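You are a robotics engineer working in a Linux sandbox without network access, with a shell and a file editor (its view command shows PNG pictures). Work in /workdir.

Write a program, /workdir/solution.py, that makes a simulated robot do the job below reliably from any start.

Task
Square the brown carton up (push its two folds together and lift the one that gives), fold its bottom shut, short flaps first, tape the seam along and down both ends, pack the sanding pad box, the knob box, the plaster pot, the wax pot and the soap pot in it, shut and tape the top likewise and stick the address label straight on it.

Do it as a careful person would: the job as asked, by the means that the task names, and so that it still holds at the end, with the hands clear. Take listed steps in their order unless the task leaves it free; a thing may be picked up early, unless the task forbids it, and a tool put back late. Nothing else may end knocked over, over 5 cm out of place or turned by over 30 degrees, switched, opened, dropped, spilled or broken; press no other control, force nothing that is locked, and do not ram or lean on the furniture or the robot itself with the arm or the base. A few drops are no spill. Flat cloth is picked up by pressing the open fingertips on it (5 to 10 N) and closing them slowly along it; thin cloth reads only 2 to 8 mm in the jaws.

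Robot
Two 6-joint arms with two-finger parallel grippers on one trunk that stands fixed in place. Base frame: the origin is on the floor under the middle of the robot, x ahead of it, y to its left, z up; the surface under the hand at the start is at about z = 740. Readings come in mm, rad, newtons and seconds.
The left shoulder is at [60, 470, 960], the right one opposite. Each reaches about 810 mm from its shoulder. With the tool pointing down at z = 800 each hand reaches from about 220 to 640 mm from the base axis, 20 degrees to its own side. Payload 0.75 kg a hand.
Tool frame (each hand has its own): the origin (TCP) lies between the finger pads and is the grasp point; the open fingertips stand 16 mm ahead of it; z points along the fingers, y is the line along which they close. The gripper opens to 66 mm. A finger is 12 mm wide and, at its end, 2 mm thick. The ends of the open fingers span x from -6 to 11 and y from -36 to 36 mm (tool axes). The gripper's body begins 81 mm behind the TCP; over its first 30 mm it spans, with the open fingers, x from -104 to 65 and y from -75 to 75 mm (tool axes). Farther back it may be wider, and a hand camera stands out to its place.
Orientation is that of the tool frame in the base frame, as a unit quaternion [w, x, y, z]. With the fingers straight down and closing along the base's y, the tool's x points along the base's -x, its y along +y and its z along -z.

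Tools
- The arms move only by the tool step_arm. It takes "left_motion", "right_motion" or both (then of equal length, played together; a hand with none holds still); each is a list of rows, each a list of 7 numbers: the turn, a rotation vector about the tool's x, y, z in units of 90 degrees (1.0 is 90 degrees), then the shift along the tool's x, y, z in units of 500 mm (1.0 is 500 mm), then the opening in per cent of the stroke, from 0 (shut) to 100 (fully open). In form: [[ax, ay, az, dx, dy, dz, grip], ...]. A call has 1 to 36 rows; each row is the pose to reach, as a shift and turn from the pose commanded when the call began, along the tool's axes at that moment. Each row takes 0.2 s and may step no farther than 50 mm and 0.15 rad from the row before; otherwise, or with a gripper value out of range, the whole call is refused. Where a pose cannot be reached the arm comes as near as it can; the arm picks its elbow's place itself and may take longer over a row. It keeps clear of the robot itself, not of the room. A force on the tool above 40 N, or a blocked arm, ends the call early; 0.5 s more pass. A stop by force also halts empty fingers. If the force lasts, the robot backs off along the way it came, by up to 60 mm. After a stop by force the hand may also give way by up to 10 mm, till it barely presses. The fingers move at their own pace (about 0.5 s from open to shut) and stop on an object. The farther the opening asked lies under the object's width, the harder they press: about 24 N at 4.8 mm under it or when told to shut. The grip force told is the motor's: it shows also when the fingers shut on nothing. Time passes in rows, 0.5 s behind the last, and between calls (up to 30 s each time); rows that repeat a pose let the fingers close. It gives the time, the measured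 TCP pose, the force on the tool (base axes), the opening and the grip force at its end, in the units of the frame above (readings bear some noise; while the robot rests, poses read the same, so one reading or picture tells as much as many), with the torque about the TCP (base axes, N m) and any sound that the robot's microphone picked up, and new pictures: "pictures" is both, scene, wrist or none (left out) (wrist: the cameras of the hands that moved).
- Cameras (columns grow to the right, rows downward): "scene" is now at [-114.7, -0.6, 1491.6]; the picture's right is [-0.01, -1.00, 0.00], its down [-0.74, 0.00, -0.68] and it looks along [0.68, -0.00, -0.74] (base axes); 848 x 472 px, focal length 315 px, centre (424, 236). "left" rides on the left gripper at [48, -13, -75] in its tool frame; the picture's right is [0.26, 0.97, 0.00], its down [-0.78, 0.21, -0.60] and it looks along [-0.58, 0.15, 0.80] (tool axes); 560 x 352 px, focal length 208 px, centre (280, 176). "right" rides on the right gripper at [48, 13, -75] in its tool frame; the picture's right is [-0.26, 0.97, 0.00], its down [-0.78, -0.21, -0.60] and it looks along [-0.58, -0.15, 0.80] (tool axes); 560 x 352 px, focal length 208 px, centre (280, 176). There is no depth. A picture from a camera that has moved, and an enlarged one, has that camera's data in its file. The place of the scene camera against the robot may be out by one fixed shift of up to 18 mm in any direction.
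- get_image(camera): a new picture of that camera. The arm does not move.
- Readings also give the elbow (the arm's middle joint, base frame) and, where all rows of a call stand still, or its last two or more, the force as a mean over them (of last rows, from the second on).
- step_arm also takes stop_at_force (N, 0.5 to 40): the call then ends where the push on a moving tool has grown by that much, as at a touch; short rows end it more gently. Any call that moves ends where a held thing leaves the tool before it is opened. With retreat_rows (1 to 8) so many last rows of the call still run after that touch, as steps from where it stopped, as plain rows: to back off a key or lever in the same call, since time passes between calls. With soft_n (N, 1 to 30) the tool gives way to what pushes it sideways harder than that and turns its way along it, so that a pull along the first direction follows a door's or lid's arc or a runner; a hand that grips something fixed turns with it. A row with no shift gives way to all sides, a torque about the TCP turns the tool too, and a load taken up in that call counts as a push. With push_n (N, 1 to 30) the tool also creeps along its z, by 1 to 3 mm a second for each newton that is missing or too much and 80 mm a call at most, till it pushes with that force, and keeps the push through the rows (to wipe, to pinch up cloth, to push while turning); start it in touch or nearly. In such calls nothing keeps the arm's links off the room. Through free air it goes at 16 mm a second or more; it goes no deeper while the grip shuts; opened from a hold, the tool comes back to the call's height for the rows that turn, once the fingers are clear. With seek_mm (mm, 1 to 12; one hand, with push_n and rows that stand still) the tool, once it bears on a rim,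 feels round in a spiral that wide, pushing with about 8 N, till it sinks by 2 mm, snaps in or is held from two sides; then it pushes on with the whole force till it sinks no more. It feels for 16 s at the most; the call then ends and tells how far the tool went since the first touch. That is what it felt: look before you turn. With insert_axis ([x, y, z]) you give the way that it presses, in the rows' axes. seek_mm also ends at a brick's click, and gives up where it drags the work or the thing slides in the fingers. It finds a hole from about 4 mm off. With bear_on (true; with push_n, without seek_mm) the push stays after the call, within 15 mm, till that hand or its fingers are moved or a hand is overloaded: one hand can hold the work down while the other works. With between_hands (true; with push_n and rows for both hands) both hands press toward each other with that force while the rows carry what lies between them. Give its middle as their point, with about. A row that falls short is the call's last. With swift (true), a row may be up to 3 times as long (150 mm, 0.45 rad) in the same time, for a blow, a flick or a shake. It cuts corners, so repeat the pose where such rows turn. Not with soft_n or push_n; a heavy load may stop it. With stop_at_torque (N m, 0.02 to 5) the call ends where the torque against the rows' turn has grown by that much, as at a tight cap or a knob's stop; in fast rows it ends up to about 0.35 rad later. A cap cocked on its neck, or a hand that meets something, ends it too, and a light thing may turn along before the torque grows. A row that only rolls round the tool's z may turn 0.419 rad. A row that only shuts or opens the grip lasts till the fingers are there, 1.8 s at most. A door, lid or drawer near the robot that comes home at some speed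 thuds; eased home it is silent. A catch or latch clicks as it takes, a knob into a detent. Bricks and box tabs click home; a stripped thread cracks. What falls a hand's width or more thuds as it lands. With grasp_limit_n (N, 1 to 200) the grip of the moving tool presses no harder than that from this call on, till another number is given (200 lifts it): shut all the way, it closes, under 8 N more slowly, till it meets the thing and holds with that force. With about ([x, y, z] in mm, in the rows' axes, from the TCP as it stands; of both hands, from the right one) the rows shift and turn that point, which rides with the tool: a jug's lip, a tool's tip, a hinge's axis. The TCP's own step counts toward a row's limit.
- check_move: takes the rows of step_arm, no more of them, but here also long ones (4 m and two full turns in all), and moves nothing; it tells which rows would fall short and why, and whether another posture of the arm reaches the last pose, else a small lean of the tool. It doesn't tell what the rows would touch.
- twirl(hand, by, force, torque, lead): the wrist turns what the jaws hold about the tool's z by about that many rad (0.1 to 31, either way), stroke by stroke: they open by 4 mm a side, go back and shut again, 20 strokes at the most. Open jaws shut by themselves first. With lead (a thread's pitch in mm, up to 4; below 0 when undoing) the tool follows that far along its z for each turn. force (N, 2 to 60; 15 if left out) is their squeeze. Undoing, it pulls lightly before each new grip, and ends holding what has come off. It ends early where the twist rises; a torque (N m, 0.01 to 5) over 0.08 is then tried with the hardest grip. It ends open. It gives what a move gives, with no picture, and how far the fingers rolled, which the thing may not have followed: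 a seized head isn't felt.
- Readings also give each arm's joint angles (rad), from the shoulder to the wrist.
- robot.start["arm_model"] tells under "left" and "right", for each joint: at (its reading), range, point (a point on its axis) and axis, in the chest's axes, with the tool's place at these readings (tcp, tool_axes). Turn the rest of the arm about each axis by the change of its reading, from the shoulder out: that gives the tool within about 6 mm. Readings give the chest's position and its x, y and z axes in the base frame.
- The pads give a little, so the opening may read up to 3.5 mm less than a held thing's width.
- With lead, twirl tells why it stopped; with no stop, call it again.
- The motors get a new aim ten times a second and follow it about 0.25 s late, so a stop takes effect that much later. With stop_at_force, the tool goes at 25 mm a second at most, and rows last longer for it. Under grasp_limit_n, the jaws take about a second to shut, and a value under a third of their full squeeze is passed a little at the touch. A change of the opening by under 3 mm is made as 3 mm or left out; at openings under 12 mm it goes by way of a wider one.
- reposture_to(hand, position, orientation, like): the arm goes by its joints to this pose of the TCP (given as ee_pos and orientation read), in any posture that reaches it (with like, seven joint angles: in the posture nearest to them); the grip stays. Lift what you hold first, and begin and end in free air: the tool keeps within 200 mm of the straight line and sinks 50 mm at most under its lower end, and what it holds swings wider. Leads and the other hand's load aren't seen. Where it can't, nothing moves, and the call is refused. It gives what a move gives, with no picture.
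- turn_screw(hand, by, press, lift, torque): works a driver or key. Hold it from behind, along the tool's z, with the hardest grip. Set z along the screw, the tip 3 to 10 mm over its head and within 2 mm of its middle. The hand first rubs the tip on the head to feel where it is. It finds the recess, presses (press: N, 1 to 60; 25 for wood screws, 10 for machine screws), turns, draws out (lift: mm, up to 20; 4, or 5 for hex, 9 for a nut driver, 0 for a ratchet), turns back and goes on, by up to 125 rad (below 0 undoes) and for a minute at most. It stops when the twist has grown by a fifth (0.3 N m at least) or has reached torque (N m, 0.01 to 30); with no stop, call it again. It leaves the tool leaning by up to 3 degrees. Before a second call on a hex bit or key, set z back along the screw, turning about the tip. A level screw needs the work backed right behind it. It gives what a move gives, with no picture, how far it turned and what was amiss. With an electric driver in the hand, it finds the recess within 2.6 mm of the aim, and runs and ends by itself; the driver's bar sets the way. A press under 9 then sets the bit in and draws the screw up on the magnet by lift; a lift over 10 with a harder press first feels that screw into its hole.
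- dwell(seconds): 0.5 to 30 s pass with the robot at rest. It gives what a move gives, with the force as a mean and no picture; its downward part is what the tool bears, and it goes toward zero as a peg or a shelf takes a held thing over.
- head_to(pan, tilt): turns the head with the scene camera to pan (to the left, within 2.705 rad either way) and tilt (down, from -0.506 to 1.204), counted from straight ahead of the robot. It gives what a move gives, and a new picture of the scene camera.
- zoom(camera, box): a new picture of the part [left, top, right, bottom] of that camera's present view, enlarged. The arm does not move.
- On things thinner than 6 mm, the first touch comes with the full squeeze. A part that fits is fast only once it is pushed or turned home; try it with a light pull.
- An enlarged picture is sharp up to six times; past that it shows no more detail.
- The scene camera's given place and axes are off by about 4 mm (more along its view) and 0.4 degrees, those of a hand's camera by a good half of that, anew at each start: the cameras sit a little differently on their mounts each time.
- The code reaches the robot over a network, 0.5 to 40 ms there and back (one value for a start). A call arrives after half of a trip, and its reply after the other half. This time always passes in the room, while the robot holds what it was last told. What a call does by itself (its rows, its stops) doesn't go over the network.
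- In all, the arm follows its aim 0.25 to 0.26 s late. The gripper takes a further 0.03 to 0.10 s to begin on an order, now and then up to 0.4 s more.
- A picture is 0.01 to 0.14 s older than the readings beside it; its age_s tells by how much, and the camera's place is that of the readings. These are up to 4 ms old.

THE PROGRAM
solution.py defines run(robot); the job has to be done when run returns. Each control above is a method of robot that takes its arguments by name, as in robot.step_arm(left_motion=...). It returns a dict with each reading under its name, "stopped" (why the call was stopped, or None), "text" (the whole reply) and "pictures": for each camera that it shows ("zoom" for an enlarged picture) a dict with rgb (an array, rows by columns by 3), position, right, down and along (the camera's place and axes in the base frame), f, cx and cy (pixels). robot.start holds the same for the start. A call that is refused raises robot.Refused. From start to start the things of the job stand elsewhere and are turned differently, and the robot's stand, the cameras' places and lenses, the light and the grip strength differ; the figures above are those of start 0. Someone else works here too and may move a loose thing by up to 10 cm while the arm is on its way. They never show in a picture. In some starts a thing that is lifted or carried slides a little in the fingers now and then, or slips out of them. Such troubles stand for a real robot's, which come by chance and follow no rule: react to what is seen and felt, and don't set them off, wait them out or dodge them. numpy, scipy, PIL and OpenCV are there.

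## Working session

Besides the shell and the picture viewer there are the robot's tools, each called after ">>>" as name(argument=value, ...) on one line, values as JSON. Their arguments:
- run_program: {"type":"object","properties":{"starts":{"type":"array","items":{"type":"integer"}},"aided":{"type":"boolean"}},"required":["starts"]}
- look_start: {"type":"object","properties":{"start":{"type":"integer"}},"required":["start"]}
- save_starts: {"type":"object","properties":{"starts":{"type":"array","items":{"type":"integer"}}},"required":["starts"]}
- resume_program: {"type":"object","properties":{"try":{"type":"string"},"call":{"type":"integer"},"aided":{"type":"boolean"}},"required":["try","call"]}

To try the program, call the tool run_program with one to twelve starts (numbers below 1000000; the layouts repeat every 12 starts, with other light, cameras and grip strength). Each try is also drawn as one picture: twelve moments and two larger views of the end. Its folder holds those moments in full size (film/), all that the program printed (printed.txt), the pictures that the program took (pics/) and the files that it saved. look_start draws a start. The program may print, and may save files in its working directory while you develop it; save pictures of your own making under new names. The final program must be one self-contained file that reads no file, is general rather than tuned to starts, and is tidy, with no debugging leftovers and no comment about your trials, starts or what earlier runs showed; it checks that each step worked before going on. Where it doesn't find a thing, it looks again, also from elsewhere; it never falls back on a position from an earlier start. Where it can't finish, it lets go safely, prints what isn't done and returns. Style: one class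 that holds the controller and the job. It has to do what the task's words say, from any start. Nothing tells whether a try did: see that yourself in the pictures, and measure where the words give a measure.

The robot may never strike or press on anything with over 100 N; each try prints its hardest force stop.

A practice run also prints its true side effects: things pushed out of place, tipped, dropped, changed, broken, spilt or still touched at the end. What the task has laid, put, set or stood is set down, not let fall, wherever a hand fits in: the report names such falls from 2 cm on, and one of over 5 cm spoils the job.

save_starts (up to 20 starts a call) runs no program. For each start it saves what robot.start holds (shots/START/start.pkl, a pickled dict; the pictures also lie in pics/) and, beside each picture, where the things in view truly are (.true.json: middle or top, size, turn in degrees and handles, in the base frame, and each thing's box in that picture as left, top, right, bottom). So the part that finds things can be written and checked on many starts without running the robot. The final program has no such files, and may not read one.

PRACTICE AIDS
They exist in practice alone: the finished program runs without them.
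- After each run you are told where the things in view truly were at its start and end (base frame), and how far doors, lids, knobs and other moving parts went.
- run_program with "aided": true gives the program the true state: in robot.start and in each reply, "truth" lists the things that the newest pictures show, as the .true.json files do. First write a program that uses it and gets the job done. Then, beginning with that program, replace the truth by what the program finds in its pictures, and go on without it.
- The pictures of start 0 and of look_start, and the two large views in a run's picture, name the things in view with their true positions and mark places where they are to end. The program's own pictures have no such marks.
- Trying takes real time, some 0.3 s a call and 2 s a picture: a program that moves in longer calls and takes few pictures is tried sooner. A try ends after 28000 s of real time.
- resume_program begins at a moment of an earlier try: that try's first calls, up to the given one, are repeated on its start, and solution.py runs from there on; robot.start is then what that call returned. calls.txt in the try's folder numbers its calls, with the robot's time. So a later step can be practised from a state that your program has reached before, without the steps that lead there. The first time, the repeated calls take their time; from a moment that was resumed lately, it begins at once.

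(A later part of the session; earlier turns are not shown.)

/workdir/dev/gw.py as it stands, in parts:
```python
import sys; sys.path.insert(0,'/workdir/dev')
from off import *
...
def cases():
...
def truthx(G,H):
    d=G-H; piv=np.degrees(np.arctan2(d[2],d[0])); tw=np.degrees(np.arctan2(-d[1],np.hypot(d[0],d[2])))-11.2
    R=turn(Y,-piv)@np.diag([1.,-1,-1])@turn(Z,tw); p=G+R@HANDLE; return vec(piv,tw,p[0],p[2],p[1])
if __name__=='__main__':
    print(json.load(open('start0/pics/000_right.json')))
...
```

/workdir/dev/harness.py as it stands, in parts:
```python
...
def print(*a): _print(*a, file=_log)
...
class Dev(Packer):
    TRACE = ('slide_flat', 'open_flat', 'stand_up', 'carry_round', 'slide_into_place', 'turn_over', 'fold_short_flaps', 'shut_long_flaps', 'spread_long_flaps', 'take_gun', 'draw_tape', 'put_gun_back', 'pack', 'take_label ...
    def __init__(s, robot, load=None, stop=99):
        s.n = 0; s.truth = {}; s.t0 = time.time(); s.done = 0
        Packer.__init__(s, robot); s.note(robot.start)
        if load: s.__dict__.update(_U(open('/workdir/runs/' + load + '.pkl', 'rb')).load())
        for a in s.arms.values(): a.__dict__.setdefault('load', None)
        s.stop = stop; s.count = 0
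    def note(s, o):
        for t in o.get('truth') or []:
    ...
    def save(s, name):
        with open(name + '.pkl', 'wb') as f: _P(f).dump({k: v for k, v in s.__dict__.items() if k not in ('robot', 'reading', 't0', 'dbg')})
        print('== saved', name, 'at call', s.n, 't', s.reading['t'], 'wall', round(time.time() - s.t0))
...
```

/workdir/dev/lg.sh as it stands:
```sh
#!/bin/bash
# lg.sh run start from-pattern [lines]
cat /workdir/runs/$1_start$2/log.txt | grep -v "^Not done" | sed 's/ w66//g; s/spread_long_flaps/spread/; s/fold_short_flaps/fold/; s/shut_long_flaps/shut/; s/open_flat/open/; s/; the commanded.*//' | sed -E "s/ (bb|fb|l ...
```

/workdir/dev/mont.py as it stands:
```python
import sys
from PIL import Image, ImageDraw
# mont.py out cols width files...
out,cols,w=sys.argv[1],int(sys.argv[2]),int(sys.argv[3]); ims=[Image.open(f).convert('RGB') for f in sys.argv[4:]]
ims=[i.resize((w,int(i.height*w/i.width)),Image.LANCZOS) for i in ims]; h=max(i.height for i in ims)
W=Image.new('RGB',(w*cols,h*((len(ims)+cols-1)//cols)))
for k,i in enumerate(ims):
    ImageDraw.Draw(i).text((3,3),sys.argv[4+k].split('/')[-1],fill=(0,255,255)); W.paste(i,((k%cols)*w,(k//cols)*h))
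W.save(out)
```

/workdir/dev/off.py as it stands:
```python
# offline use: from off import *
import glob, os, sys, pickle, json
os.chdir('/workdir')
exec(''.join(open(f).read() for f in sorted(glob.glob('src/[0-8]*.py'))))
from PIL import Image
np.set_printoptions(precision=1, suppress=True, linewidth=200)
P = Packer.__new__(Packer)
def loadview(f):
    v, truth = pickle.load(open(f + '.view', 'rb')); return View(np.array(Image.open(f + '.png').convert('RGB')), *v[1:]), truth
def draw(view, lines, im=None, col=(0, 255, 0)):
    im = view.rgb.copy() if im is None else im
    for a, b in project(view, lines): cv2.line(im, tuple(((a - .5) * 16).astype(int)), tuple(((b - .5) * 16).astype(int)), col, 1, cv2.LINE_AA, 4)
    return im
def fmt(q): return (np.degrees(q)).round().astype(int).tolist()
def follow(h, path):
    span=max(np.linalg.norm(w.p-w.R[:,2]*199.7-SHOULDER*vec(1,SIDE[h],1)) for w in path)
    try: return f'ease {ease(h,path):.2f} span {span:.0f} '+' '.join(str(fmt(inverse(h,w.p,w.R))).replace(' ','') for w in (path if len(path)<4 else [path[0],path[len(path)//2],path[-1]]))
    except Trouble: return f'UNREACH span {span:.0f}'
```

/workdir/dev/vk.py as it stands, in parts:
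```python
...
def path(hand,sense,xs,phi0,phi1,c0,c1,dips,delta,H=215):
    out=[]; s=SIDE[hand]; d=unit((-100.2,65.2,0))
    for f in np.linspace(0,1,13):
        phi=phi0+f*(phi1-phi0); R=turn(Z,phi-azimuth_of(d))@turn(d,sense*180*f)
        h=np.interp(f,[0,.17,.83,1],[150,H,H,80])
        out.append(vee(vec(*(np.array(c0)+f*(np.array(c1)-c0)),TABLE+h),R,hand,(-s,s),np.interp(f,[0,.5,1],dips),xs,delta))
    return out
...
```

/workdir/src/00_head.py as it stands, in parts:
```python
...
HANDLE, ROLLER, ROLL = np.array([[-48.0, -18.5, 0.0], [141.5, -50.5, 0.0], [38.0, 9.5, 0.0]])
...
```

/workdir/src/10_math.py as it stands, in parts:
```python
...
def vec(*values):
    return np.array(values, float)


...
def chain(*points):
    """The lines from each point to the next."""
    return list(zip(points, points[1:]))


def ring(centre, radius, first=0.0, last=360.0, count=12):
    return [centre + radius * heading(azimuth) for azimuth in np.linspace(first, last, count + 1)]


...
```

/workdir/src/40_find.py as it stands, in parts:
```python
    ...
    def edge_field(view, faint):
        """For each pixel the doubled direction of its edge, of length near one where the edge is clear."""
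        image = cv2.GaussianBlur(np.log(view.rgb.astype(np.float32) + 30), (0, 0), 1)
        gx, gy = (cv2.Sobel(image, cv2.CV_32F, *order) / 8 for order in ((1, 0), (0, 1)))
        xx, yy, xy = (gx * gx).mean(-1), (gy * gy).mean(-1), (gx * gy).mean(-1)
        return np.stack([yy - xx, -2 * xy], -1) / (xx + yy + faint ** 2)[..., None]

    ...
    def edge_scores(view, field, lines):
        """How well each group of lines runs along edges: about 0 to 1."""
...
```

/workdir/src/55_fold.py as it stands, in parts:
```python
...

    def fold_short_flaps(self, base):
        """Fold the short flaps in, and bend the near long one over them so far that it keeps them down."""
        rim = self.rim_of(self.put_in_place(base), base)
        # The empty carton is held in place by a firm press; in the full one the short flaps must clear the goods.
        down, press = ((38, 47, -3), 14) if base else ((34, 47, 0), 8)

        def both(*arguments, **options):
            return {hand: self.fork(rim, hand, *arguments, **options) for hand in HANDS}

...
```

View /workdir/tmp/m.png

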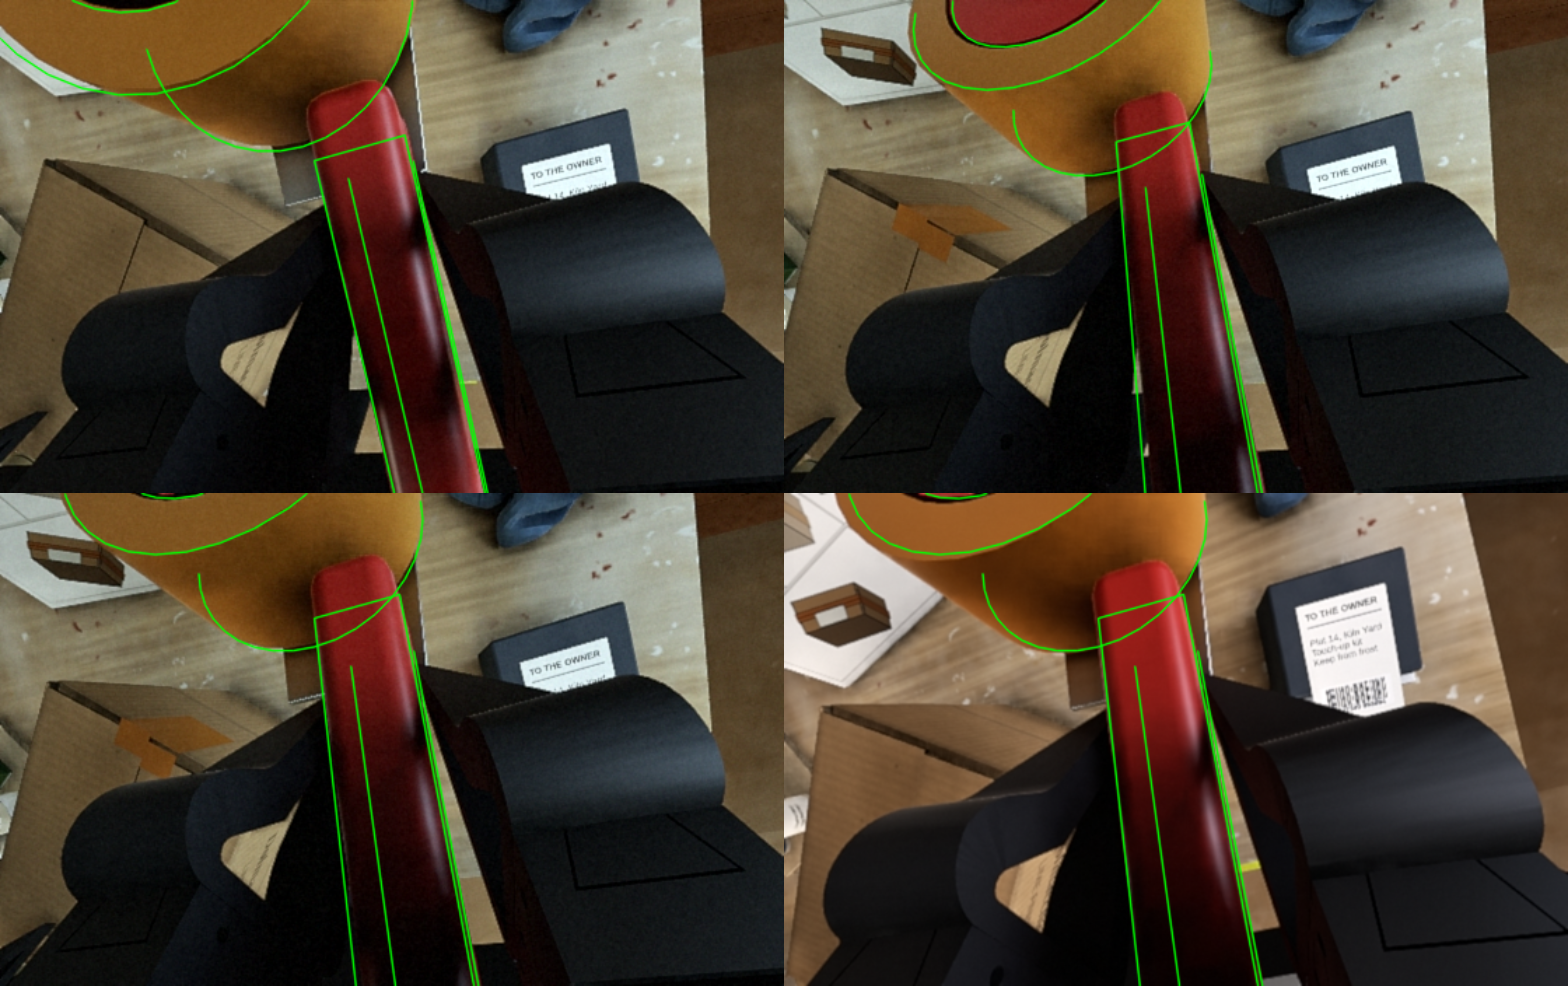

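```bash
cd /workdir; cat > dev/gw2.py <<'EOF'
import sys,time; sys.path.insert(0,'/workdir/dev')
from gw import *
def outline():
    L=[l for r,z,a,b,n in((53,25,140,235,6),(36.5,25,160,225,3),(53,-24,165,215,4)) for l in chain(*ring(ROLL+z*Z,r,a,b,n))]
    for y,z in((-7.9,8),(-29.1,10)): L+=2*chain((-28,y,z),(-60,y,z),(-92,y,z))
    L+=2*[((-21.5,-12,11),(-21.5,-25,11))]
    return np.array(L,float)
def poses(x):
    R=Rotation.from_euler('YXZ',np.c_[-x[:,0],np.full(len(x),180),x[:,1]],degrees=True).as_matrix()
    return x[:,[2,4,3]]-R@HANDLE,R
def fit(view,seed=0):
    rng=np.random.default_rng(seed); L=outline(); field=P.edge_field(view,0.02)
    x=vec(42,0,12,0,0)+vec(12,5,8,7,.5)*rng.normal(size=(4000,5))
    for blur in (6,5,4,3,2.5,2,1.5,1.2,1,1):
        p,R=poses(x); s=P.edge_scores(view,cv2.GaussianBlur(field,(0,0),blur),np.einsum('nij,lkj->nlki',R,L)+p[:,None,None])
        el=x[np.argsort(-s)[:30]]; x=rng.multivariate_normal(el.mean(0),1.5*np.cov(el.T),600); x[:30]=el
    return el[:5].mean(0),s.max()
if __name__=='__main__':
  ims=[]
  for f,v,G,H in cases():
    t=time.time(); x,s=fit(v); t=time.time()-t; x2,_=fit(v,1); T=truthx(G,H)
    r=lambda x:(lambda p,R:p[0]+R[0]@ROLLER)(*poses(x[None]))
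    print(f[-11:-5],x,f'{s:.2f}',x-T,'rol',r(x)-r(T),r(x2)-r(x),f'{t:.1f}')
    if f[-8:-5] in('211','343','750','216') and len(ims)<4:
        p,R=poses(x[None]); ims.append(draw(v,outline()@R[0].T+p[0]))
  Image.fromarray(np.vstack([np.hstack(ims[:2]),np.hstack(ims[2:])])).save('tmp/m.png')
EOF
python dev/gw2.py
```

```text
24/207 [30.2 -0.3  8.5 -1.8 -2.1] 0.46 [ 0.1  1.2 -0.6  1.6 -6.3] rol [ -0.1 -10.1   2.1] [-0.4 -1.4  1.7] 0.2
24/211 [33.9  0.5  9.8 -1.2 -2.3] 0.47 [ 1.3  0.1  1.1  2.6 -7.1] rol [-1.1 -7.4  6.1] [ 0.4  0.9 -0.7] 0.2
24/339 [34.5  2.   6.1 12.2 -2.1] 0.50 [ 0.   2.9  0.8  5.6 -6.8] rol [  2.1 -16.4   6.5] [-0.2  0.   0.2] 0.2
24/343 [62.6  1.4 12.1  6.7 -0.1] 0.47 [ 8.1  2.4  5.2 -1.  -4.7] rol [-17.1 -12.6  14.2] [ 4.6  0.1 -0.4] 0.2
24/461 [64.5  4.5 21.   5.3 -0.8] 0.46 [16.   5.4  7.   4.4 -5.6] rol [-36.  -23.6  35.8] [11.4  4.9 -8.6] 0.2
24/465 [61.1  4.4 19.8 10.4 -0.4] 0.45 [12.7  5.3  5.8 10.5 -5.2] rol [-27.1 -22.8  36.7] [ 0.3 -0.2 -0.1] 0.2
24/903 [25.2  2.4  8.2  1.8 -2.3] 0.45 [-0.2  3.3  0.8  5.6 -7.1] rol [  2.6 -17.8   5.6] [-3.4  9.7 -4. ] 0.2
24/907 [25.7  0.   6.9 -1.5 -2.2] 0.54 [-0.4  0.9 -0.8  2.7 -6.9] rol [  0.2 -10.    1.9] [-0.4  0.9  0.2] 0.2
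25/215 [54.   2.  16.8 -4.2 -0.8] 0.41 [ 5.6  2.9  2.8 -5.1 -0.5] rol [-10.6 -10.3   7.7] [-0.6 -0.1  0.4] 0.2
25/219 [61.2  5.2 19.1  8.7 -1.4] 0.52 [12.8  6.1  5.2  8.8 -1.1] rol [-28.  -21.5  35.3] [ 0.5 -0.5 -0.1] 0.2
25/609 [55.2  2.3 17.2 -5.3 -0.8] 0.42 [ 6.8  2.6  4.1 -4.3 -0. ] rol [-12.8  -8.5  10.5] [ 0.1  0.2 -0.2] 0.2
25/613 [60.4  5.2 18.2  6.4 -1.3] 0.52 [12.4  6.2  4.5  7.3 -1. ] rol [-27.1 -21.6  33.4] [ 0.1 -0.1  0.1] 0.2
26/213 [65.   4.5 22.5  5.5 -0.7] 0.45 [17.   5.4  1.8  5.4  5.6] rol [-43.6 -12.4  38.4] [ 0.6 -0.2  0. ] 0.2
26/217 [59.9  3.9 20.5  8.3 -0.2] 0.45 [11.9  3.7  0.6  4.9  5.2] rol [-30.3  -7.2  29.4] [ 0.4  0.1 -1. ] 0.2
26/596 [65.1  4.7 21.8  5.1 -0.6] 0.46 [16.6  5.   2.7  4.1  5.1] rol [-42.2 -11.6  36.1] [ 0.  -0.2 -0. ] 0.2
26/600 [59.8  4.1 19.7  7.1  0.2] 0.46 [10.5  4.4  1.1  4.6  5.9] rol [-26.1  -8.7  26.3] [-0.1 -0.   0.1] 0.2
27/212 [65.5  4.8 22.1  3.5 -0.4] 0.47 [17.   5.1 11.   3.5 -2.7] rol [-35.1 -19.6  36. ] [ 0.4  0.9 -0.2] 0.2
27/216 [60.6  4.5 20.3  6.8  0. ] 0.48 [13.   4.8  8.7  9.3 -2.2] rol [-24.9 -18.3  36.3] [ 0.   0.2 -0. ] 0.2
27/360 [59.7  4.3 19.2  2.  -1.5] 0.43 [12.1  4.6  8.6  3.5 -3.8] rol [-22.6 -19.   29. ] [-12.5  -5.7  10.1] 0.2
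27/364 [60.9  5.8 20.   6.9 -1. ] 0.48 [12.4  6.1  8.9  9.9 -3.2] rol [-23.3 -23.6  35.7] [-0.8  0.8 -1.2] 0.2
27/746 [32.7  0.8 10.2 -3.2 -1.9] 0.47 [ 1.2  1.1  3.2  0.9 -4.1] rol [ 1.6 -7.9  4.7] [ 0.6  1.4 -2.1] 0.2
27/750 [40.6  1.9 11.2 -3.4 -1.8] 0.50 [ 7.   2.2  3.2  2.3 -4. ] rol [ -9.8 -11.4  21.3] [-0.2 -7.1  8.2] 0.2
28/214 [66.   5.5 22.6 -0.4 -2. ] 0.46 [18.   6.3  2.8 -0.5 -2.8] rol [-45.7 -23.8  34.1] [ 0.   1.7 -0.7] 0.2
28/218 [60.9  5.1 20.7  3.4 -1.8] 0.45 [12.9  6.   2.   0.3 -2.4] rol [-31.3 -22.5  27.3] [-0.5  0.6 -0.1] 0.2
28/699 [67.3  5.1 22.2  1.4 -1.9] 0.44 [19.7  6.   3.8  1.  -2.7] rol [-49.8 -22.6  38.3] [ 0.3 -0.4 -0.4] 0.2
28/703 [61.5  5.7 20.4  5.  -2.5] 0.48 [14.3  6.7  2.3  2.4 -3.2] rol [-34.6 -25.5  32.4] [-1.9  3.3 -1.4] 0.2
29/212 [52.7 -1.1 12.4 -1.7 -2. ] 0.42 [ 1.7 -0.2  2.8 -6.2 -2.7] rol [-1.6 -2.2 -2.8] [ 2.2  0.8 -1.4] 0.2
29/216 [49.2 -2.  11.4  2.1 -3.3] 0.46 [-2.3 -1.1  1.4 -0.1 -4.1] rol [ 6.8 -0.4 -5.5] [-9.9  0.4  2.8] 0.2
29/359 [55.1  2.1 19.  -4.4 -1.5] 0.38 [ 7.   2.3  8.1 -4.7 -1.8] rol [-9.4 -9.5 10.7] [ 0.2 -0.3  0.1] 0.2
29/363 [59.3  4.1 19.7  6.1 -1.4] 0.45 [11.7  4.6  7.2  7.6 -1.5] rol [-22.8 -16.8  32.5] [ 0.2 -2.4  2.2] 0.2
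29/719 [55.8  2.4 18.4 -5.4 -1.5] 0.39 [ 8.2  3.3  7.9 -3.7 -2.3] rol [-12.3 -13.2  14.4] [ 2.4  0.3 -2.1] 0.2
29/723 [60.2  5.4 19.2  5.7 -2. ] 0.46 [12.1  5.6  8.3  9.4 -2.3] rol [-23.  -20.8  34.9] [-1.2  0.1  2.6] 0.2
```

View /workdir/tmp/m.png

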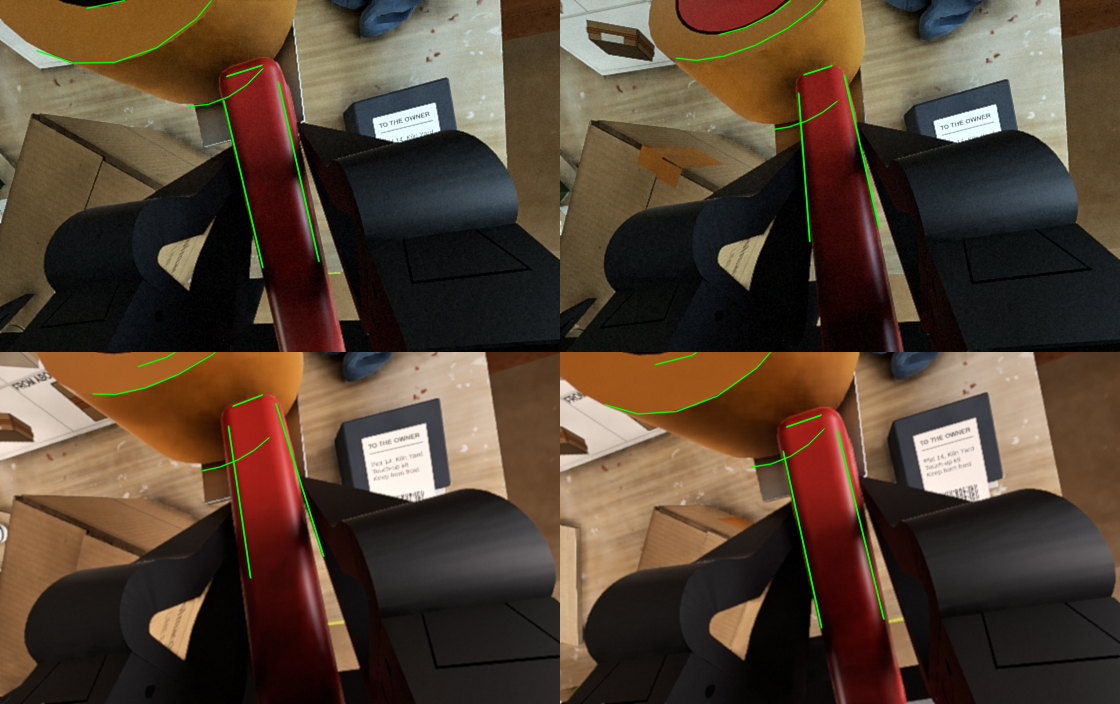

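```bash
cd /workdir; ls runs/070_start25/*draw* | sed 's/.*\///' | tr '\n' ' '; F=($(ls runs/070_start25/6*draw*)); python dev/mont.py tmp/m.png 3 560 ${F[0]} ${F[2]} ${F[4]} ${F[6]} ${F[9]} ${F[11]} ${F[12]} ${F[14]} ${F[15]}
```

```text
222_draw_21.jpg 226_draw_24.jpg 228_draw_25.jpg 230_draw_31.jpg 232_draw_32.jpg 234_draw_33.jpg 236_draw_34.jpg 238_draw_36.jpg 240_draw_37.jpg 242_draw_38.jpg 244_draw_39.jpg 246_draw_41.jpg 248_draw_41.jpg 250_draw_41.jpg 252_draw_41.jpg 254_draw_41.jpg 256_draw_41.jpg 258_draw_41.jpg 260_draw_46.jpg 262_draw_46.jpg 264_draw_46.jpg 266_draw_49.jpg 268_draw_50.jpg 270_draw_51.jpg 272_draw_52.jpg 275_draw_54.jpg 616_draw_21.jpg 620_draw_24.jpg 622_draw_25.jpg 624_draw_31.jpg 626_draw_32.jpg 628_draw_33.jpg 630_draw_34.jpg 632_draw_36.jpg 634_draw_37.jpg 636_draw_38.jpg 638_draw_39.jpg 640_draw_41.jpg 642_draw_46.jpg 644_draw_46.jpg 646_draw_46.jpg 648_draw_49.jpg 650_draw_50.jpg 652_draw_51.jpg 654_draw_52.jpg 657_draw_54.jpg 
```

View /workdir/tmp/m.png

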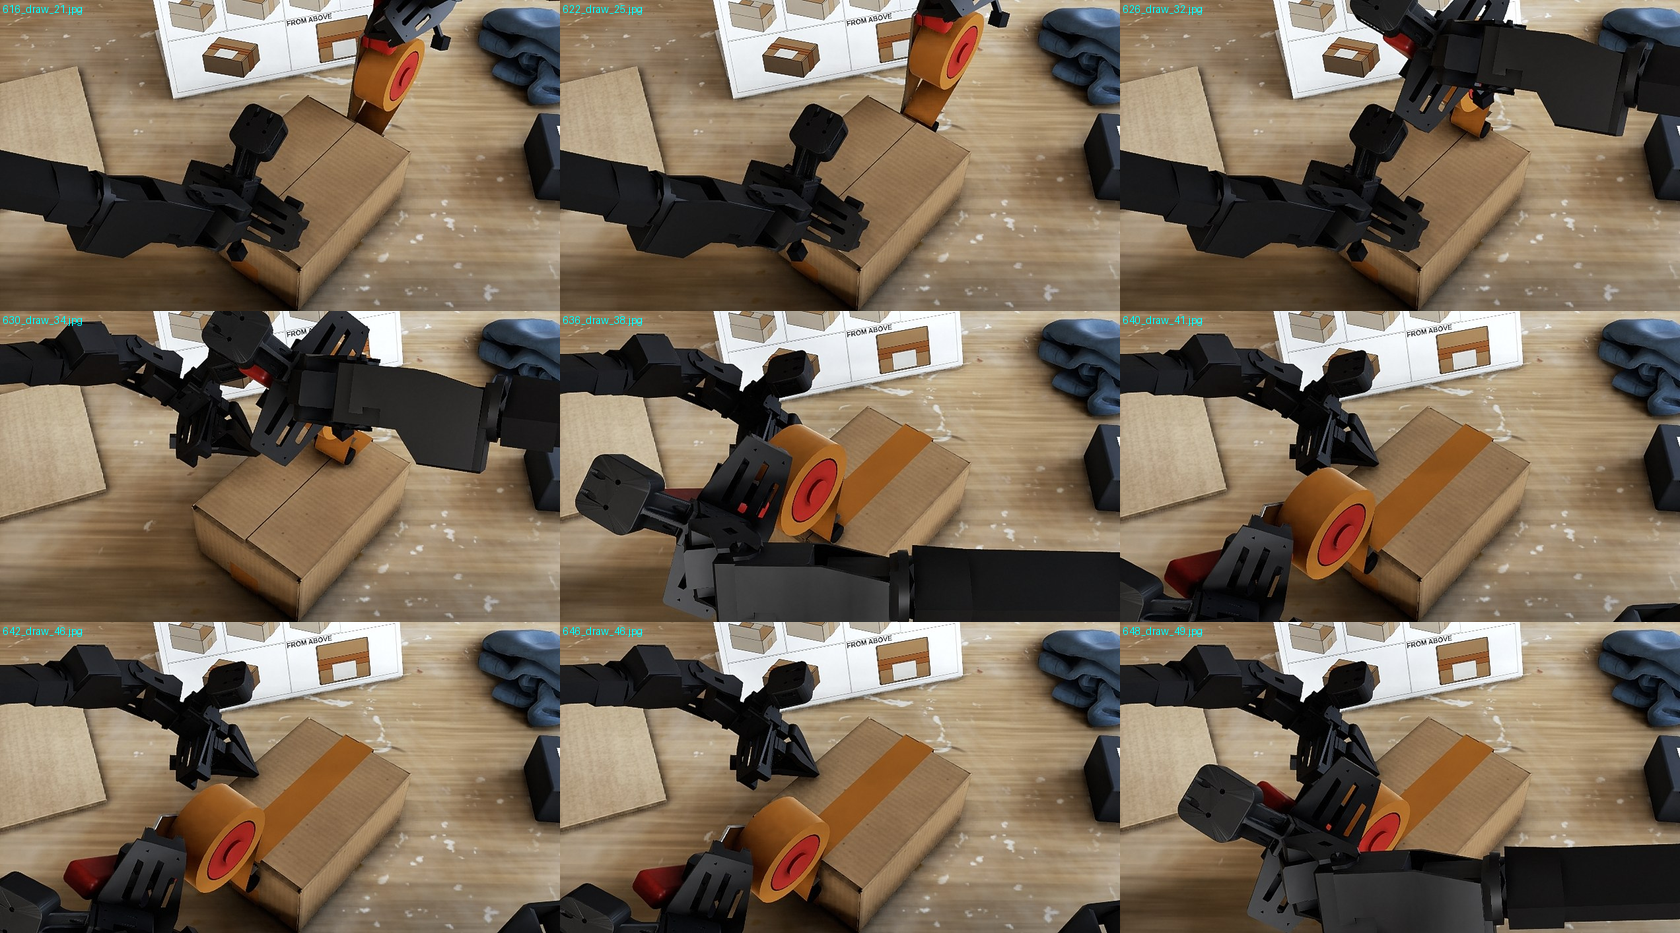

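```bash
cd /workdir; for s in "25 6" "26 [56]" "27 2" ; do set -- $s; echo == $1; grep -E "^\[$2..\] draw_tape" runs/070_start$1/log.txt | sed -E 's/draw_tape//; s/ (bb|fb|lb|rb|bt|ft|lt|rt|lw)(89|90)//g' | cut -c1-150 | head -16; done
```

```text
== 25
[615] :21 | r(144,-6,48) e(-3,0,-9)2d F(10,5,-4) w22 || (457,35,792)-40/90 ROL(138,-2,44)
[619] :24 | r(121,4,58) e(-6,7,1)2d F(11,4,-4) w23 || (457,35,792)-40/90 ROL(136,7,53)
[621] :25 | r(120,0,95) e(-6,9,-3)2d F(4,-1,-9) w23 || (457,35,792)-40/90 ROL(135,4,90)
[623] :31 | r(129,-8,109) e(3,-5,-9)1d F(9,5,-2) w22 || (457,35,792)-40/90 ROL(135,-6,103)
[625] :32 | r(88,-1,114) e(-1,-2,-3)1d F(-3,-6,-0) w23 || (457,35,792)-40/90 ROL(100,2,116)
[627] :33 | r(51,-1,114) e(-2,-2,-3)1d F(-1,-7,-0) w23 || (457,35,792)-40/90 ROL(65,2,116)
[629] :34 | l(-11,65,129) e(-1,0,-2)1d F(-4,3,1) w0 || (457,35,792)-40/90
[631] :36 | l(-13,68,109) e(1,6,3)1d F(-5,9,20) w0 || (457,35,792)-40/90
[633] :37 | r(-33,1,113) e(-2,-1,-4)1d F(-0,-7,0) w23 || (457,35,792)-40/90 ROL(-17,4,116)
[635] :38 | r(-108,-2,110) e(-3,-1,-6)1d F(0,-10,-0) w23 || (457,35,792)-40/90 ROL(-95,1,116)
[637] :39 | r(-136,7,106) e(-0,1,-2)1d F(1,-4,-3) w22 || (457,35,792)-40/90 ROL(-140,7,100)
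[639] :41 | r(-133,5,98) e(1,3,-6)2d F(-1,18,-4) w22 || (457,35,792)-40/90 ROL(-135,5,92)
[641] :46 | r(-117,3,97) e(12,1,4)4d F(-3,14,-5) w23 || (457,35,792)-40/90 ROL(-136,0,76)
[643] :46 | r(-116,1,88) e(14,0,5)4d F(-3,14,-5) w23 || (458,34,792)-40/90 ROL(-136,-4,66)
[645] :46 | r(-114,2,79) e(15,0,3)4d F(-5,12,-4) w24 || (458,34,792)-40/90 ROL(-136,-5,56)
[647] :49 | r(-115,-2,76) e(12,-1,3)3d F(-1,13,-5) w24 || (458,34,792)-40/90 ROL(-144,-9,61)
== 26
[602] :21 | r(147,-6,50) e(-2,1,-7)1d F(10,5,-4) w22 || (451,43,792)-37/90 bt88 ROL(140,7,46)
[607] :24 | r(127,4,59) e(-2,6,2)1d F(9,2,-5) w23 || (451,43,792)-37/90 bt88 ROL(135,15,53)
[609] :25 | r(120,1,96) e(-6,9,-2)2d F(4,-2,-8) w23 || (451,43,792)-37/90 bt88 ROL(134,14,90)
[611] :31 | r(132,-11,107) e(4,-6,-11)1d F(10,6,-3) w22 || (451,43,792)-37/90 bt88 ROL(133,2,101)
[613] :32 | r(115,-10,108) e(17,-17,-11)3d F(2,-8,-3) w23 || (451,43,792)-37/90 bt88 ROL(129,0,110)
[615] :33 | r(56,4,110) e(1,-3,-8)2d F(-2,-7,0) w23 || (451,43,792)-37/90 bt88 ROL(76,7,117)
[617] :34 | l(-11,63,130) e(-2,-1,-1)1d F(-6,3,0) w0 || (451,43,792)-37/90 bt88
[619] :36 | l(-11,63,110) e(-0,1,4)2d F(-6,9,20) w0 || (451,43,792)-37/90 bt88
[621] :37 | r(-28,3,111) e(2,-1,-7)2d F(0,-7,2) w23 || (451,42,792)-37/90 bt88 ROL(-8,5,117)
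[623] :38 | r(-100,1,107) e(5,-0,-12)3d F(0,-9,2) w23 || (452,42,792)-37/90 bt88 ROL(-82,4,116)
[625] :39 | r(-125,6,104) e(7,1,-8)3d F(1,-14,-2) w23 || (452,42,792)-37/90 bt88 ROL(-110,7,117)
[627] :41 | r(-125,6,104) e(6,3,-4)4d F(-1,16,1) w23 || (452,42,792)-37/90 bt88 ROL(-110,7,117)
[629] :46 | r(-90,4,104) e(34,-5,4)6d F(-1,10,-3) w23 || (452,42,792)-37/90 bt88 ROL(-76,4,116)
[631] :46 | r(-85,5,101) e(38,-4,13)7d F(-1,13,2) w23 || (452,42,792)-37/90 ROL(-71,4,115)
[633] :46 | r(-83,6,97) e(39,-3,20)8d F(0,11,4) w24 || (452,42,792)-37/90 ROL(-67,7,116)
[635] :49 | r(-88,9,102) e(30,-1,33)8d F(2,8,9) w24 || (452,42,792)-37/90 ROL(-62,8,117)
== 27
[218] :21 | r(146,-2,131) e(-2,4,-9)1d F(10,6,-1) w22 || (345,-108,876)-35/90 fb88 ROL(140,-3,127)
[222] :24 | r(121,3,143) e(-7,6,3)2d F(11,5,-4) w22 || (333,-96,876)-33/90 fb88 ROL(116,5,140)
[224] :25 | r(114,2,182) e(-11,10,1)2d F(-3,-7,-9) w22 || (332,-94,876)-33/90 fb88 ROL(114,1,178)
[226] :31 | r(126,-11,191) e(2,-3,-10)2d F(9,7,-0) w22 || (333,-94,876)-33/90 fb88 ROL(124,-12,187)
[228] :32 | r(112,-13,186) e(16,-16,-16)4d F(0,-10,-6) w22 || (329,-94,877)-33/90 fb88 ROL(113,-14,183)
[230] :33 | r(67,-2,184) e(10,-10,-18)4d F(0,-10,-7) w22 || (295,-64,876)-34/90 fb88 ROL(68,-3,182)
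[232] :34 | l(-8,71,224) e(4,3,10)1d F(-7,10,6) w0 || (329,37,881)-53/90 bb55 fb51 lb88 rb88
[234] :36 | l(-0,69,225) e(11,1,36)4d F(-0,7,34) w0 || (332,35,883)-54/90 bb56 fb51 lb88 rb88
[236] :37 | r(-37,3,180) e(-3,0,-20)3d F(-1,-6,-6) w22 || (332,35,883)-55/90 bb56 fb51 lb88 rb88 ROL(-45,-41,184)
[238] :38 | r(-112,3,176) e(-3,3,-24)3d F(1,-13,-8) w22 || (332,35,883)-55/90 bb56 fb51 lb88 rb88 ROL(-120,-44,180)
[240] :39 | r(-131,10,182) e(5,2,-11)2d F(1,-14,-8) w22 || (332,35,882)-55/90 bb56 fb51 lb88 rb88 ROL(-139,-36,183)
[242] :41 | r(-127,6,177) e(6,3,-13)3d F(-1,17,-2) w22 || (332,35,882)-55/90 bb56 fb51 lb88 rb88 ROL(-136,-39,177)
[244] :46 | r(-90,1,180) e(34,-5,-2)7d F(-1,16,-3) w22 || (332,35,882)-55/90 bb56 fb51 lb88 rb88 ROL(-101,-44,180)
[246] :46 | r(-89,-0,170) e(34,-6,-3)7d F(-2,17,-4) w22 || (332,35,882)-55/90 bb56 fb51 lb88 rb88 ROL(-100,-46,170)
[248] :46 | r(-90,1,166) e(35,-5,0)6d F(-1,10,-3) w22 || (332,35,882)-56/90 bb56 fb51 lb88 rb88 ROL(-101,-44,166)
[250] :46 | r(-90,1,159) e(35,-5,1)6d F(-1,13,-3) w22 || (332,36,882)-56/90 bb56 fb51 lb88 rb88 ROL(-100,-46,159)
```

```bash
cd /workdir; grep -h "shut_long_flaps:24" runs/070_start*/log.txt | sed -E 's/shut_long_flaps//; s/\| r\(.*\|\|/||/; s/ (bb|fb|lb|rb|bt|ft|lt|rt|lw)(89|90)//g' | cut -c1-110; W=210 dev/lg.sh 070 24 '== step 12' 42 | grep -v "spread\|withdraw"
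```

```text
[185] :24 | l(-54,2,196) e(3,0,6)1d F(2,-4,14) w52 || (352,-113,876)-36/90 ft-2.0
[311] :24 | l(-53,1,195) e(3,-1,6)2d F(2,-3,14) w52 || (356,-108,876)-35/90
[433] :24 | l(-52,4,195) e(5,1,6)2d F(2,-4,12) w52 || (346,-107,876)-37/90 lw88
[878] :24 | l(-54,0,112) e(2,-1,5)1d F(2,-4,10) w52 || (461,32,792)-39/90 lw88
[189] :24 | l(-58,-2,194) e(-3,-0,5)1d F(1,-3,10) w52 || (345,-104,876)-37/90 ft-2.7
[583] :24 | l(-58,-0,110) e(-1,1,4)1d F(1,-2,12) w52 || (457,35,792)-40/90
[187] :24 | l(-57,-1,194) e(-2,-0,5)1d F(2,-4,13) w52 || (358,-101,876)-36/90 ft-1.5
[570] :24 | l(-55,-5,110) e(-2,-4,4)2d F(0,-2,7) w52 || (451,43,792)-37/90
[688] :24 | l(-56,-1,110) e(-1,-1,4)1d F(-0,-0,12) w52 || (456,47,792)-38/90
[721] :24 | l(-56,-5,111) e(-3,-3,5)1d F(1,-2,8) w52 || (462,51,792)-39/90
[189] :24 | l(-59,-4,192) e(-4,-2,3)1d F(2,-5,9) w52 || (348,-103,876)-35/90 ft-4
[332] :24 | l(-56,0,192) e(-0,0,3)1d F(1,-4,11) w52 || (339,-107,876)-38/90 lw88
[721] :24 | l(-58,-1,108) e(-2,-0,3)2d F(1,-2,9) w52 || (453,39,792)-40/90 lw88
[873] :24 | l(-58,-1,108) e(-2,0,3)1d F(0,-1,9) w52 || (456,40,792)-40/90 lw88
[904] :24 | l(-59,-0,109) e(-2,1,3)1d F(2,-2,8) w52 || (462,44,792)-42/90 lw88
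[187] :24 | l(-54,-0,195) e(1,-1,6)1d F(2,-2,12) w52 || (361,-106,876)-36/90 ft1.2
[577] :24 | l(-54,3,111) e(4,1,5)2d F(2,-3,10) w52 || (461,24,792)-39/90
[627] :24 | l(-55,-1,111) e(0,-1,5)1d F(2,-4,7) w52 || (463,24,792)-40/90
[677] :24 | l(-56,-3,111) e(-1,-2,5)1d F(2,-3,8) w52 || (464,25,792)-40/90
[186] :24 | l(-55,0,195) e(1,-0,6)1d F(2,-3,14) w52 || (333,-115,876)-38/90 bt-0.9 ft3.3
[333] :24 | l(-56,0,195) e(-0,0,6)1d F(1,-3,14) w52 || (339,-99,876)-37/90
[693] :24 | l(-52,2,111) e(4,-1,5)1d F(2,-2,7) w52 || (458,34,792)-41/90
== step 12 fold the short top flaps
[772] see carton (404,-38)-39.9 0.57  | true (406,-42)-41.0 
   [778] MOVED plaster pot (429,-9,775) 82.0 -> (425,-13,775) 83.0 0
   [778] MOVED wax pot (359,-5,767) 89.0 -> (355,-9,767) 89.0 0
[782] fold:20 | l(-130,-68,161) e(3,-0,-2)1d F(-1,-0,1) | r(134,-71,162) e(1,-2,-0)0d F(1,1,2) || (457,22,792)-41/90 bt-1.3 lw88
[787] fold:22 | l(-74,-65,120) e(2,-0,3)0d F(2,-5,8) w65 | r(70,-70,111) e(-7,2,-5)2d F(-10,-2,10) w65 || (457,22,792)-41/90 bt3.0 lt94 lw88 rt102
[789] fold:23 | r(65,-41,117) e(-8,2,-6)2d F(-5,-1,10) w49 || (457,22,792)-41/90 bt61 lt101 lw88 rt99
[792] fold:25 | r(71,-71,112) e(-7,1,-5)2d F(2,3,7) w65 || (457,23,792)-41/90 bt34 lt104 lw88 rt102
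[794] fold:26 | l(-138,-58,155) e(2,1,1)0d F(2,-5,-4) | r(138,-61,150) e(-1,-1,-4)1d F(-11,-3,1) || (457,23,792)-41/90 bt32 lt82 lw88 rt88
[796] fold:27 | l(-155,-55,232) e(-1,4,-1)0d F(1,0,-3) | r(151,-57,225) e(0,1,-8)1d F(0,1,-3) || (457,23,792)-41/90 bt32 ft-1.4 lt82 lw88 rt88
[798] fold:28 | l(-220,-23,256) e(-0,1,3)1d F(2,-5,-1) | r(176,-129,248) e(2,-1,-4)0d F(11,3,0) || (457,23,792)-41/90 bt32 ft-1.4 lt82 lw88 rt88
[801] see carton (402,-42)-39.3 0.47  | true (402,-46)-41.0 [35  0 85 90]
== saved c12 at call 801 t 1071.0 wall 2266
== step 13 shut and tape the top
[802] see carton (402,-42)-39.3 0.47  | true (402,-46)-41.0 [35  0  0 90]
[804] shut:17 | l(-58,107,163) e(-0,-1,0)1d F(1,-2,2) w0 | r(-24,-95,164) e(-1,-1,-0)0d F(2,-0,3) w0 || (457,23,792)-41/90 bt32 ft-1.4 lt82 lw88 rt88
   [806] MOVED brown carton (457,23,792) -41.0 -> (478,42,792) -43.0 90
   [806] MOVED sanding pad box (455,-86,764) 141.0 -> (472,-67,764) 139.0 0
   [806] MOVED knob box (458,-92,801) 141.0 -> (475,-72,801) 139.0 0
   [806] MOVED plaster pot (425,-13,774) 83.0 -> (445,8,774) 81.0 0
   [806] MOVED wax pot (355,-9,767) 89.0 -> (376,14,767) 87.0 0
   [806] MOVED soap pot (379,-74,777) -5.0 -> (397,-51,777) -8.0 0
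   [806] STOPPED stopped in row 18 (right hand): the force on the tool passed its limit at 40 N (the readings are from after the stop)
[806] shut:19 | l(-55,129,162) e(0,0,0)0d F(-1,2,-1) w0 | r(-25,-24,148) e(0,0,0)0d F(-0,0,1) w0 || (478,42,792)-43/90 bt38 ft0.9 lt83 lw88 rt89
Trying to shut and tape the top: stopped in row 18 (right hand): the force on the tool passed its limit at 40 N (the readings are from after the stop)
   [809] MOVED brown carton (478,42,792) -43.0 -> (479,55,792) -35.0 90
   [809] MOVED sanding pad box (472,-67,764) 139.0 -> (487,-54,764) 146.0 0
   [809] MOVED knob box (475,-72,801) 139.0 -> (491,-59,801) 145.0 0
   [809] MOVED plaster pot (445,8,774) 81.0 -> (450,16,774) 88.0 0
   [809] MOVED wax pot (376,14,767) 87.0 -> (381,13,767) 95.0 0
   [809] MOVED soap pot (397,-51,777) -8.0 -> (410,-49,777) 0.0 0
[815] see carton (428,-13)-32.7 0.44  | true (429,-16)-34.0 [35  5 85 90]
[817] slide_into_place:7 | l(353,138,822) e(-3,-2,-0)0d F(-2,3,3) | r(501,-167,822) e(1,0,-0)0d F(2,-1,1) || (478,56,792)-34/90 lt82 lw88 rt88
[819] slide_into_place:8 | l(371,105,822) e(-1,-2,-0)0d F(-3,5,2) | r(484,-133,818) e(-0,-0,-4)1d F(7,2,-5) || (478,56,792)-34/90 bt32 lt82 lw88 rt88
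[822] slide_into_place:10 | l(380,97,821) e(3,1,-1)1d F(-5,8,3) | r(483,-127,822) e(4,-5,-0)1d F(9,-5,-3) || (478,56,792)-34/90 bt32 lt82 lw88 rt88
   [824] MOVED brown carton (478,56,792) -34.0 -> (463,31,792) -40.0 90
   [824] MOVED sanding pad box (487,-54,764) 147.0 -> (461,-79,764) 141.0 0
```

```bash
cd /workdir; grep -hE "fold_short_flaps:(22|23|28)" runs/070_start*/log.txt | sed -E 's/fold_short_flaps//; s/ w[0-9]+//g; s/\|\| [^ ]*//; s/ e\([^)]*\)[0-9]d//g; s/ lw[0-9]+//' | awk '{ if ($2==":28") {sub(/\|.*\)/,""); print} else printf "%s ", $0}' | sed -E 's/\[[0-9]+\] //g; s/F\([-0-9]+,[-0-9]+,/F(/g' | cut -c1-230
```

```text
:22 | l(-70,-64,195) F(17) | r(71,-66,191) F(15)  bb-1.4 fb5 lb107 rb109 :23 | r(61,-40,200) F(14)  bb-1.4 fb59 lb107 rb100 :28   bb-1.4 fb31 lb87 rb84
:22 | l(-74,-65,120) F(8) | r(70,-70,111) F(10)  bt3.0 lb90 lt94 rb90 rt102 :23 | r(65,-41,117) F(10)  bt61 lb90 lt101 rb90 rt99 :28   bt32 ft-1.4 lt82 rt88
:22 | l(-72,-63,192) F(14) | r(70,-69,190) F(15)  bb-1.4 fb4 lb107 rb108 :23 | r(61,-41,198) F(15)  bb-1.4 fb59 lb107 rb101 :28   bb-1.4 fb30 lb86 rb84
:22 | l(-73,-66,115) F(8) | r(70,-69,113) F(6)  bt6 lb90 lt98 rb90 rt101 :23 | r(66,-41,120) F(11)  bt58 lb90 lt107 rb90 rt94 :28   bt30 ft-1.3 lt84 rt87
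:22 | l(-70,-62,192) F(13) | r(70,-67,190) F(11)  bb-1.4 fb6 lb107 rb109 :23 | r(64,-41,197) F(9)  bb-1.4 fb59 lb107 rb103 :28   bb-1.4 fb31 lb85 rb86
:22 | l(-74,-68,118) F(8) | r(70,-70,111) F(8)  bt3.4 lb90 lt93 rb90 rt102 :23 | r(64,-40,119) F(6)  bt58 lb90 lt105 rb90 rt94 :28   bt31 ft-1.3 lt85 rt86
:22 | l(-71,-65,194) F(12) | r(70,-68,191) F(15)  bb-1.4 fb7 lb104 rb108 :23 | r(61,-41,197) F(16)  bb-1.4 fb60 lb107 rb102 :28   bb-1.4 fb32 lb87 rb84
:22 | l(-75,-65,117) F(9) | r(69,-69,111) F(8)  bt4 lb90 lt93 rb90 rt102 :23 | r(65,-40,117) F(11)  bt60 lb90 lt96 rb90 rt97 :28   bt31 ft-1.4 lt83 rt88
:22 | l(-71,-64,194) F(15) | r(70,-69,191) F(14)  bb-1.4 fb4 lb107 rb109 :23 | r(62,-41,199) F(14)  bb-1.4 fb58 lb107 rb101 :28   bb-1.4 fb30 lb88 rb82
:22 | l(-75,-64,113) F(7) | r(71,-69,112) F(7)  bt5 lb90 lt103 rb90 rt103 :23 | r(67,-41,118) F(10)  bt60 lb90 lt107 rb90 rt98 :28   bt31 ft-3.3 lt83 rt87
:22 | l(-72,-63,195) F(15) | r(70,-69,190) F(14)  bb-1.4 fb4 lb107 rb108 :23 | r(61,-42,200) F(15)  bb-1.4 fb59 lb107 rb100 :28   bb-1.4 fb31 lb85 rb85
:22 | l(-77,-63,117) F(9) | r(70,-68,111) F(7)  bt5 lb90 lt98 rb90 rt101 :23 | r(66,-41,119) F(9)  bt58 lb90 lt102 rb90 rt94 :28   bt29 ft-1.4 lt84 rt86
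```

```bash
cd /workdir; W=230 dev/lg.sh 070 24 '== step 10' 20 | grep -v "withdraw" | cut -c1-200 | sed 's/|| san.*wax/|| wax/'; W=200 dev/lg.sh 070 29 '== step 14' 20
```

```text
== step 10 pack the wax pot
[677] see carton (404,-38)-39.9 0.58  | true (406,-42)-41.0 
[678] see wax pot (540,455)0.0 (391,359)0.0 0.78  | true (544,453)124.0 
[680] pack:6 | l(-205,470,96) e(-1,-1,-1)1d F(1,-0,3) || san(69,-0,7)0 kno(75,-2,41)0 pla(0,38,4)0
      check [2.7 1.3] 0.60
      check [0.7 0.7] 0.62
[688] pack:11 | l(-212,465,27) e(0,-1,-1)0d F(2,0,2) || san(69,-0,7)0 kno(75,-2,41)0 pla(0,38,4)0
[693] pack:13 | l(-213,464,27) e(-1,-1,-1)0d F(2,-1,-3) w0 || san(69,-0,7)0 kno(75,-2,41)0 pla(0,38,4)0
Trying to pack the wax pot: the wax pot is not between the fingers.
[702] see carton (404,-38)-39.9 0.58  | true (404,-39)-41.0 
[703] see wax pot (472,394)0.0 (391,359)0.0 0.74  | true (475,391)124.0 
[705] pack:6 | l(-219,380,95) e(-2,-0,-2)1d F(1,0,3) || san(69,-0,7)0 kno(75,-2,41)0 pla(0,38,4)0
      check [2. 0.] 0.63
      check [0. 0.] 0.65
[713] pack:11 | l(-221,377,30) e(4,-1,2)1d F(2,1,2) || san(69,-0,7)0 kno(75,-2,41)0 pla(0,38,4)0
[718] pack:13 | l(-226,373,27) e(-2,-1,-1)1d F(2,-1,-0) w52 || san(69,-0,7)0 kno(75,-2,41)0 pla(0,38,4)0
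[720] pack:17 | l(-82,-1,225) e(-0,1,-5)1d F(-6,8,-3) w52 || wax(-77,-4,206)14
[722] pack:18 | l(-60,0,108) e(2,1,-3)1d F(-8,12,-1) w52 || wax(-56,-2,88)2
== step 14 stick the label on
[790] see carton (404,-31)-39.8 0.51  | true (402,-32)-41.0 
[791] see label (362,-444)-3.0 0.77  | true (358,-443)-93.0 
[793] take_label:5 | r(305,-501,824) e(4,4,-1)1d F(-1,1,2) w33 lab(358,-443,815)-93/0
      check [0. 0.] 0.65
[798] take_label:9 | r(312,-463,818) e(-2,1,3)0d F(0,-2,1) w33 lab(358,-443,815)-93/0
[802] take_label:11 | r(314,-462,817) e(-0,1,2)1d F(-1,2,8) w0 lab(358,-443,818)-93/0
[804] take_label:12 | r(281,-462,913) e(-3,-0,-2)0d F(1,-1,-4) w0 lab(322,-448,892)-92/29
[806] take_label:14 | r(280,-462,1004) e(-4,0,-1)1d F(-1,0,-4) w0 lab(322,-447,985)-93/25
   [808] !! right hand out of reach, approached as far as the arm can: row 14 (row 14: the arm would meet the robot's body; short by 8.0 mm and 0.105 rad)
Trying to stick the label on: an arm fell short.
[808] withdraw:0 | l(-528,324,257) e(-5,-0,-1)1d F(1,1,0) w0 | r(106,-495,158) e(0,0,0)0d F(2,6,6) w0 || (458,34,792)-41/90 
   [812] !! right hand out of reach, approached as far as the arm can: row 13 (row 13: joint 5 at its end (1 is at the shoulder); short by 12.0 mm and 0.0 rad)
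[814] withdraw:1 | l(-529,326,256) e(-4,2,-2)1d F(-0,1,2) w33 | r(188,-527,263) e(1,0,5)1d F(3,-1,2) w33 || (458,34,792)-41/90 
[816] see carton (404,-31)-39.8 0.52  | true (401,-31)-41.0 
[817] see label None 0.23  | true (166,-416)-25.0 
[821] see label None 0.18  | true (166,-416)-25.0 
Trying to stick the label on: the label is not seen.
[821] withdraw:0 | l(-529,326,255) e(-4,1,-3)1d F(0,0,2) w33 | r(188,-526,262) e(1,2,4)1d F(1,-0,-2) || (458,34,792)-41/90 
[827] withdraw:1 | l(-525,323,256) e(-3,-3,-2)1d F(2,3,3) w33 | r(188,-528,259) e(0,0,1)0d F(4,0,1) || (458,34,792)-41/90 
```

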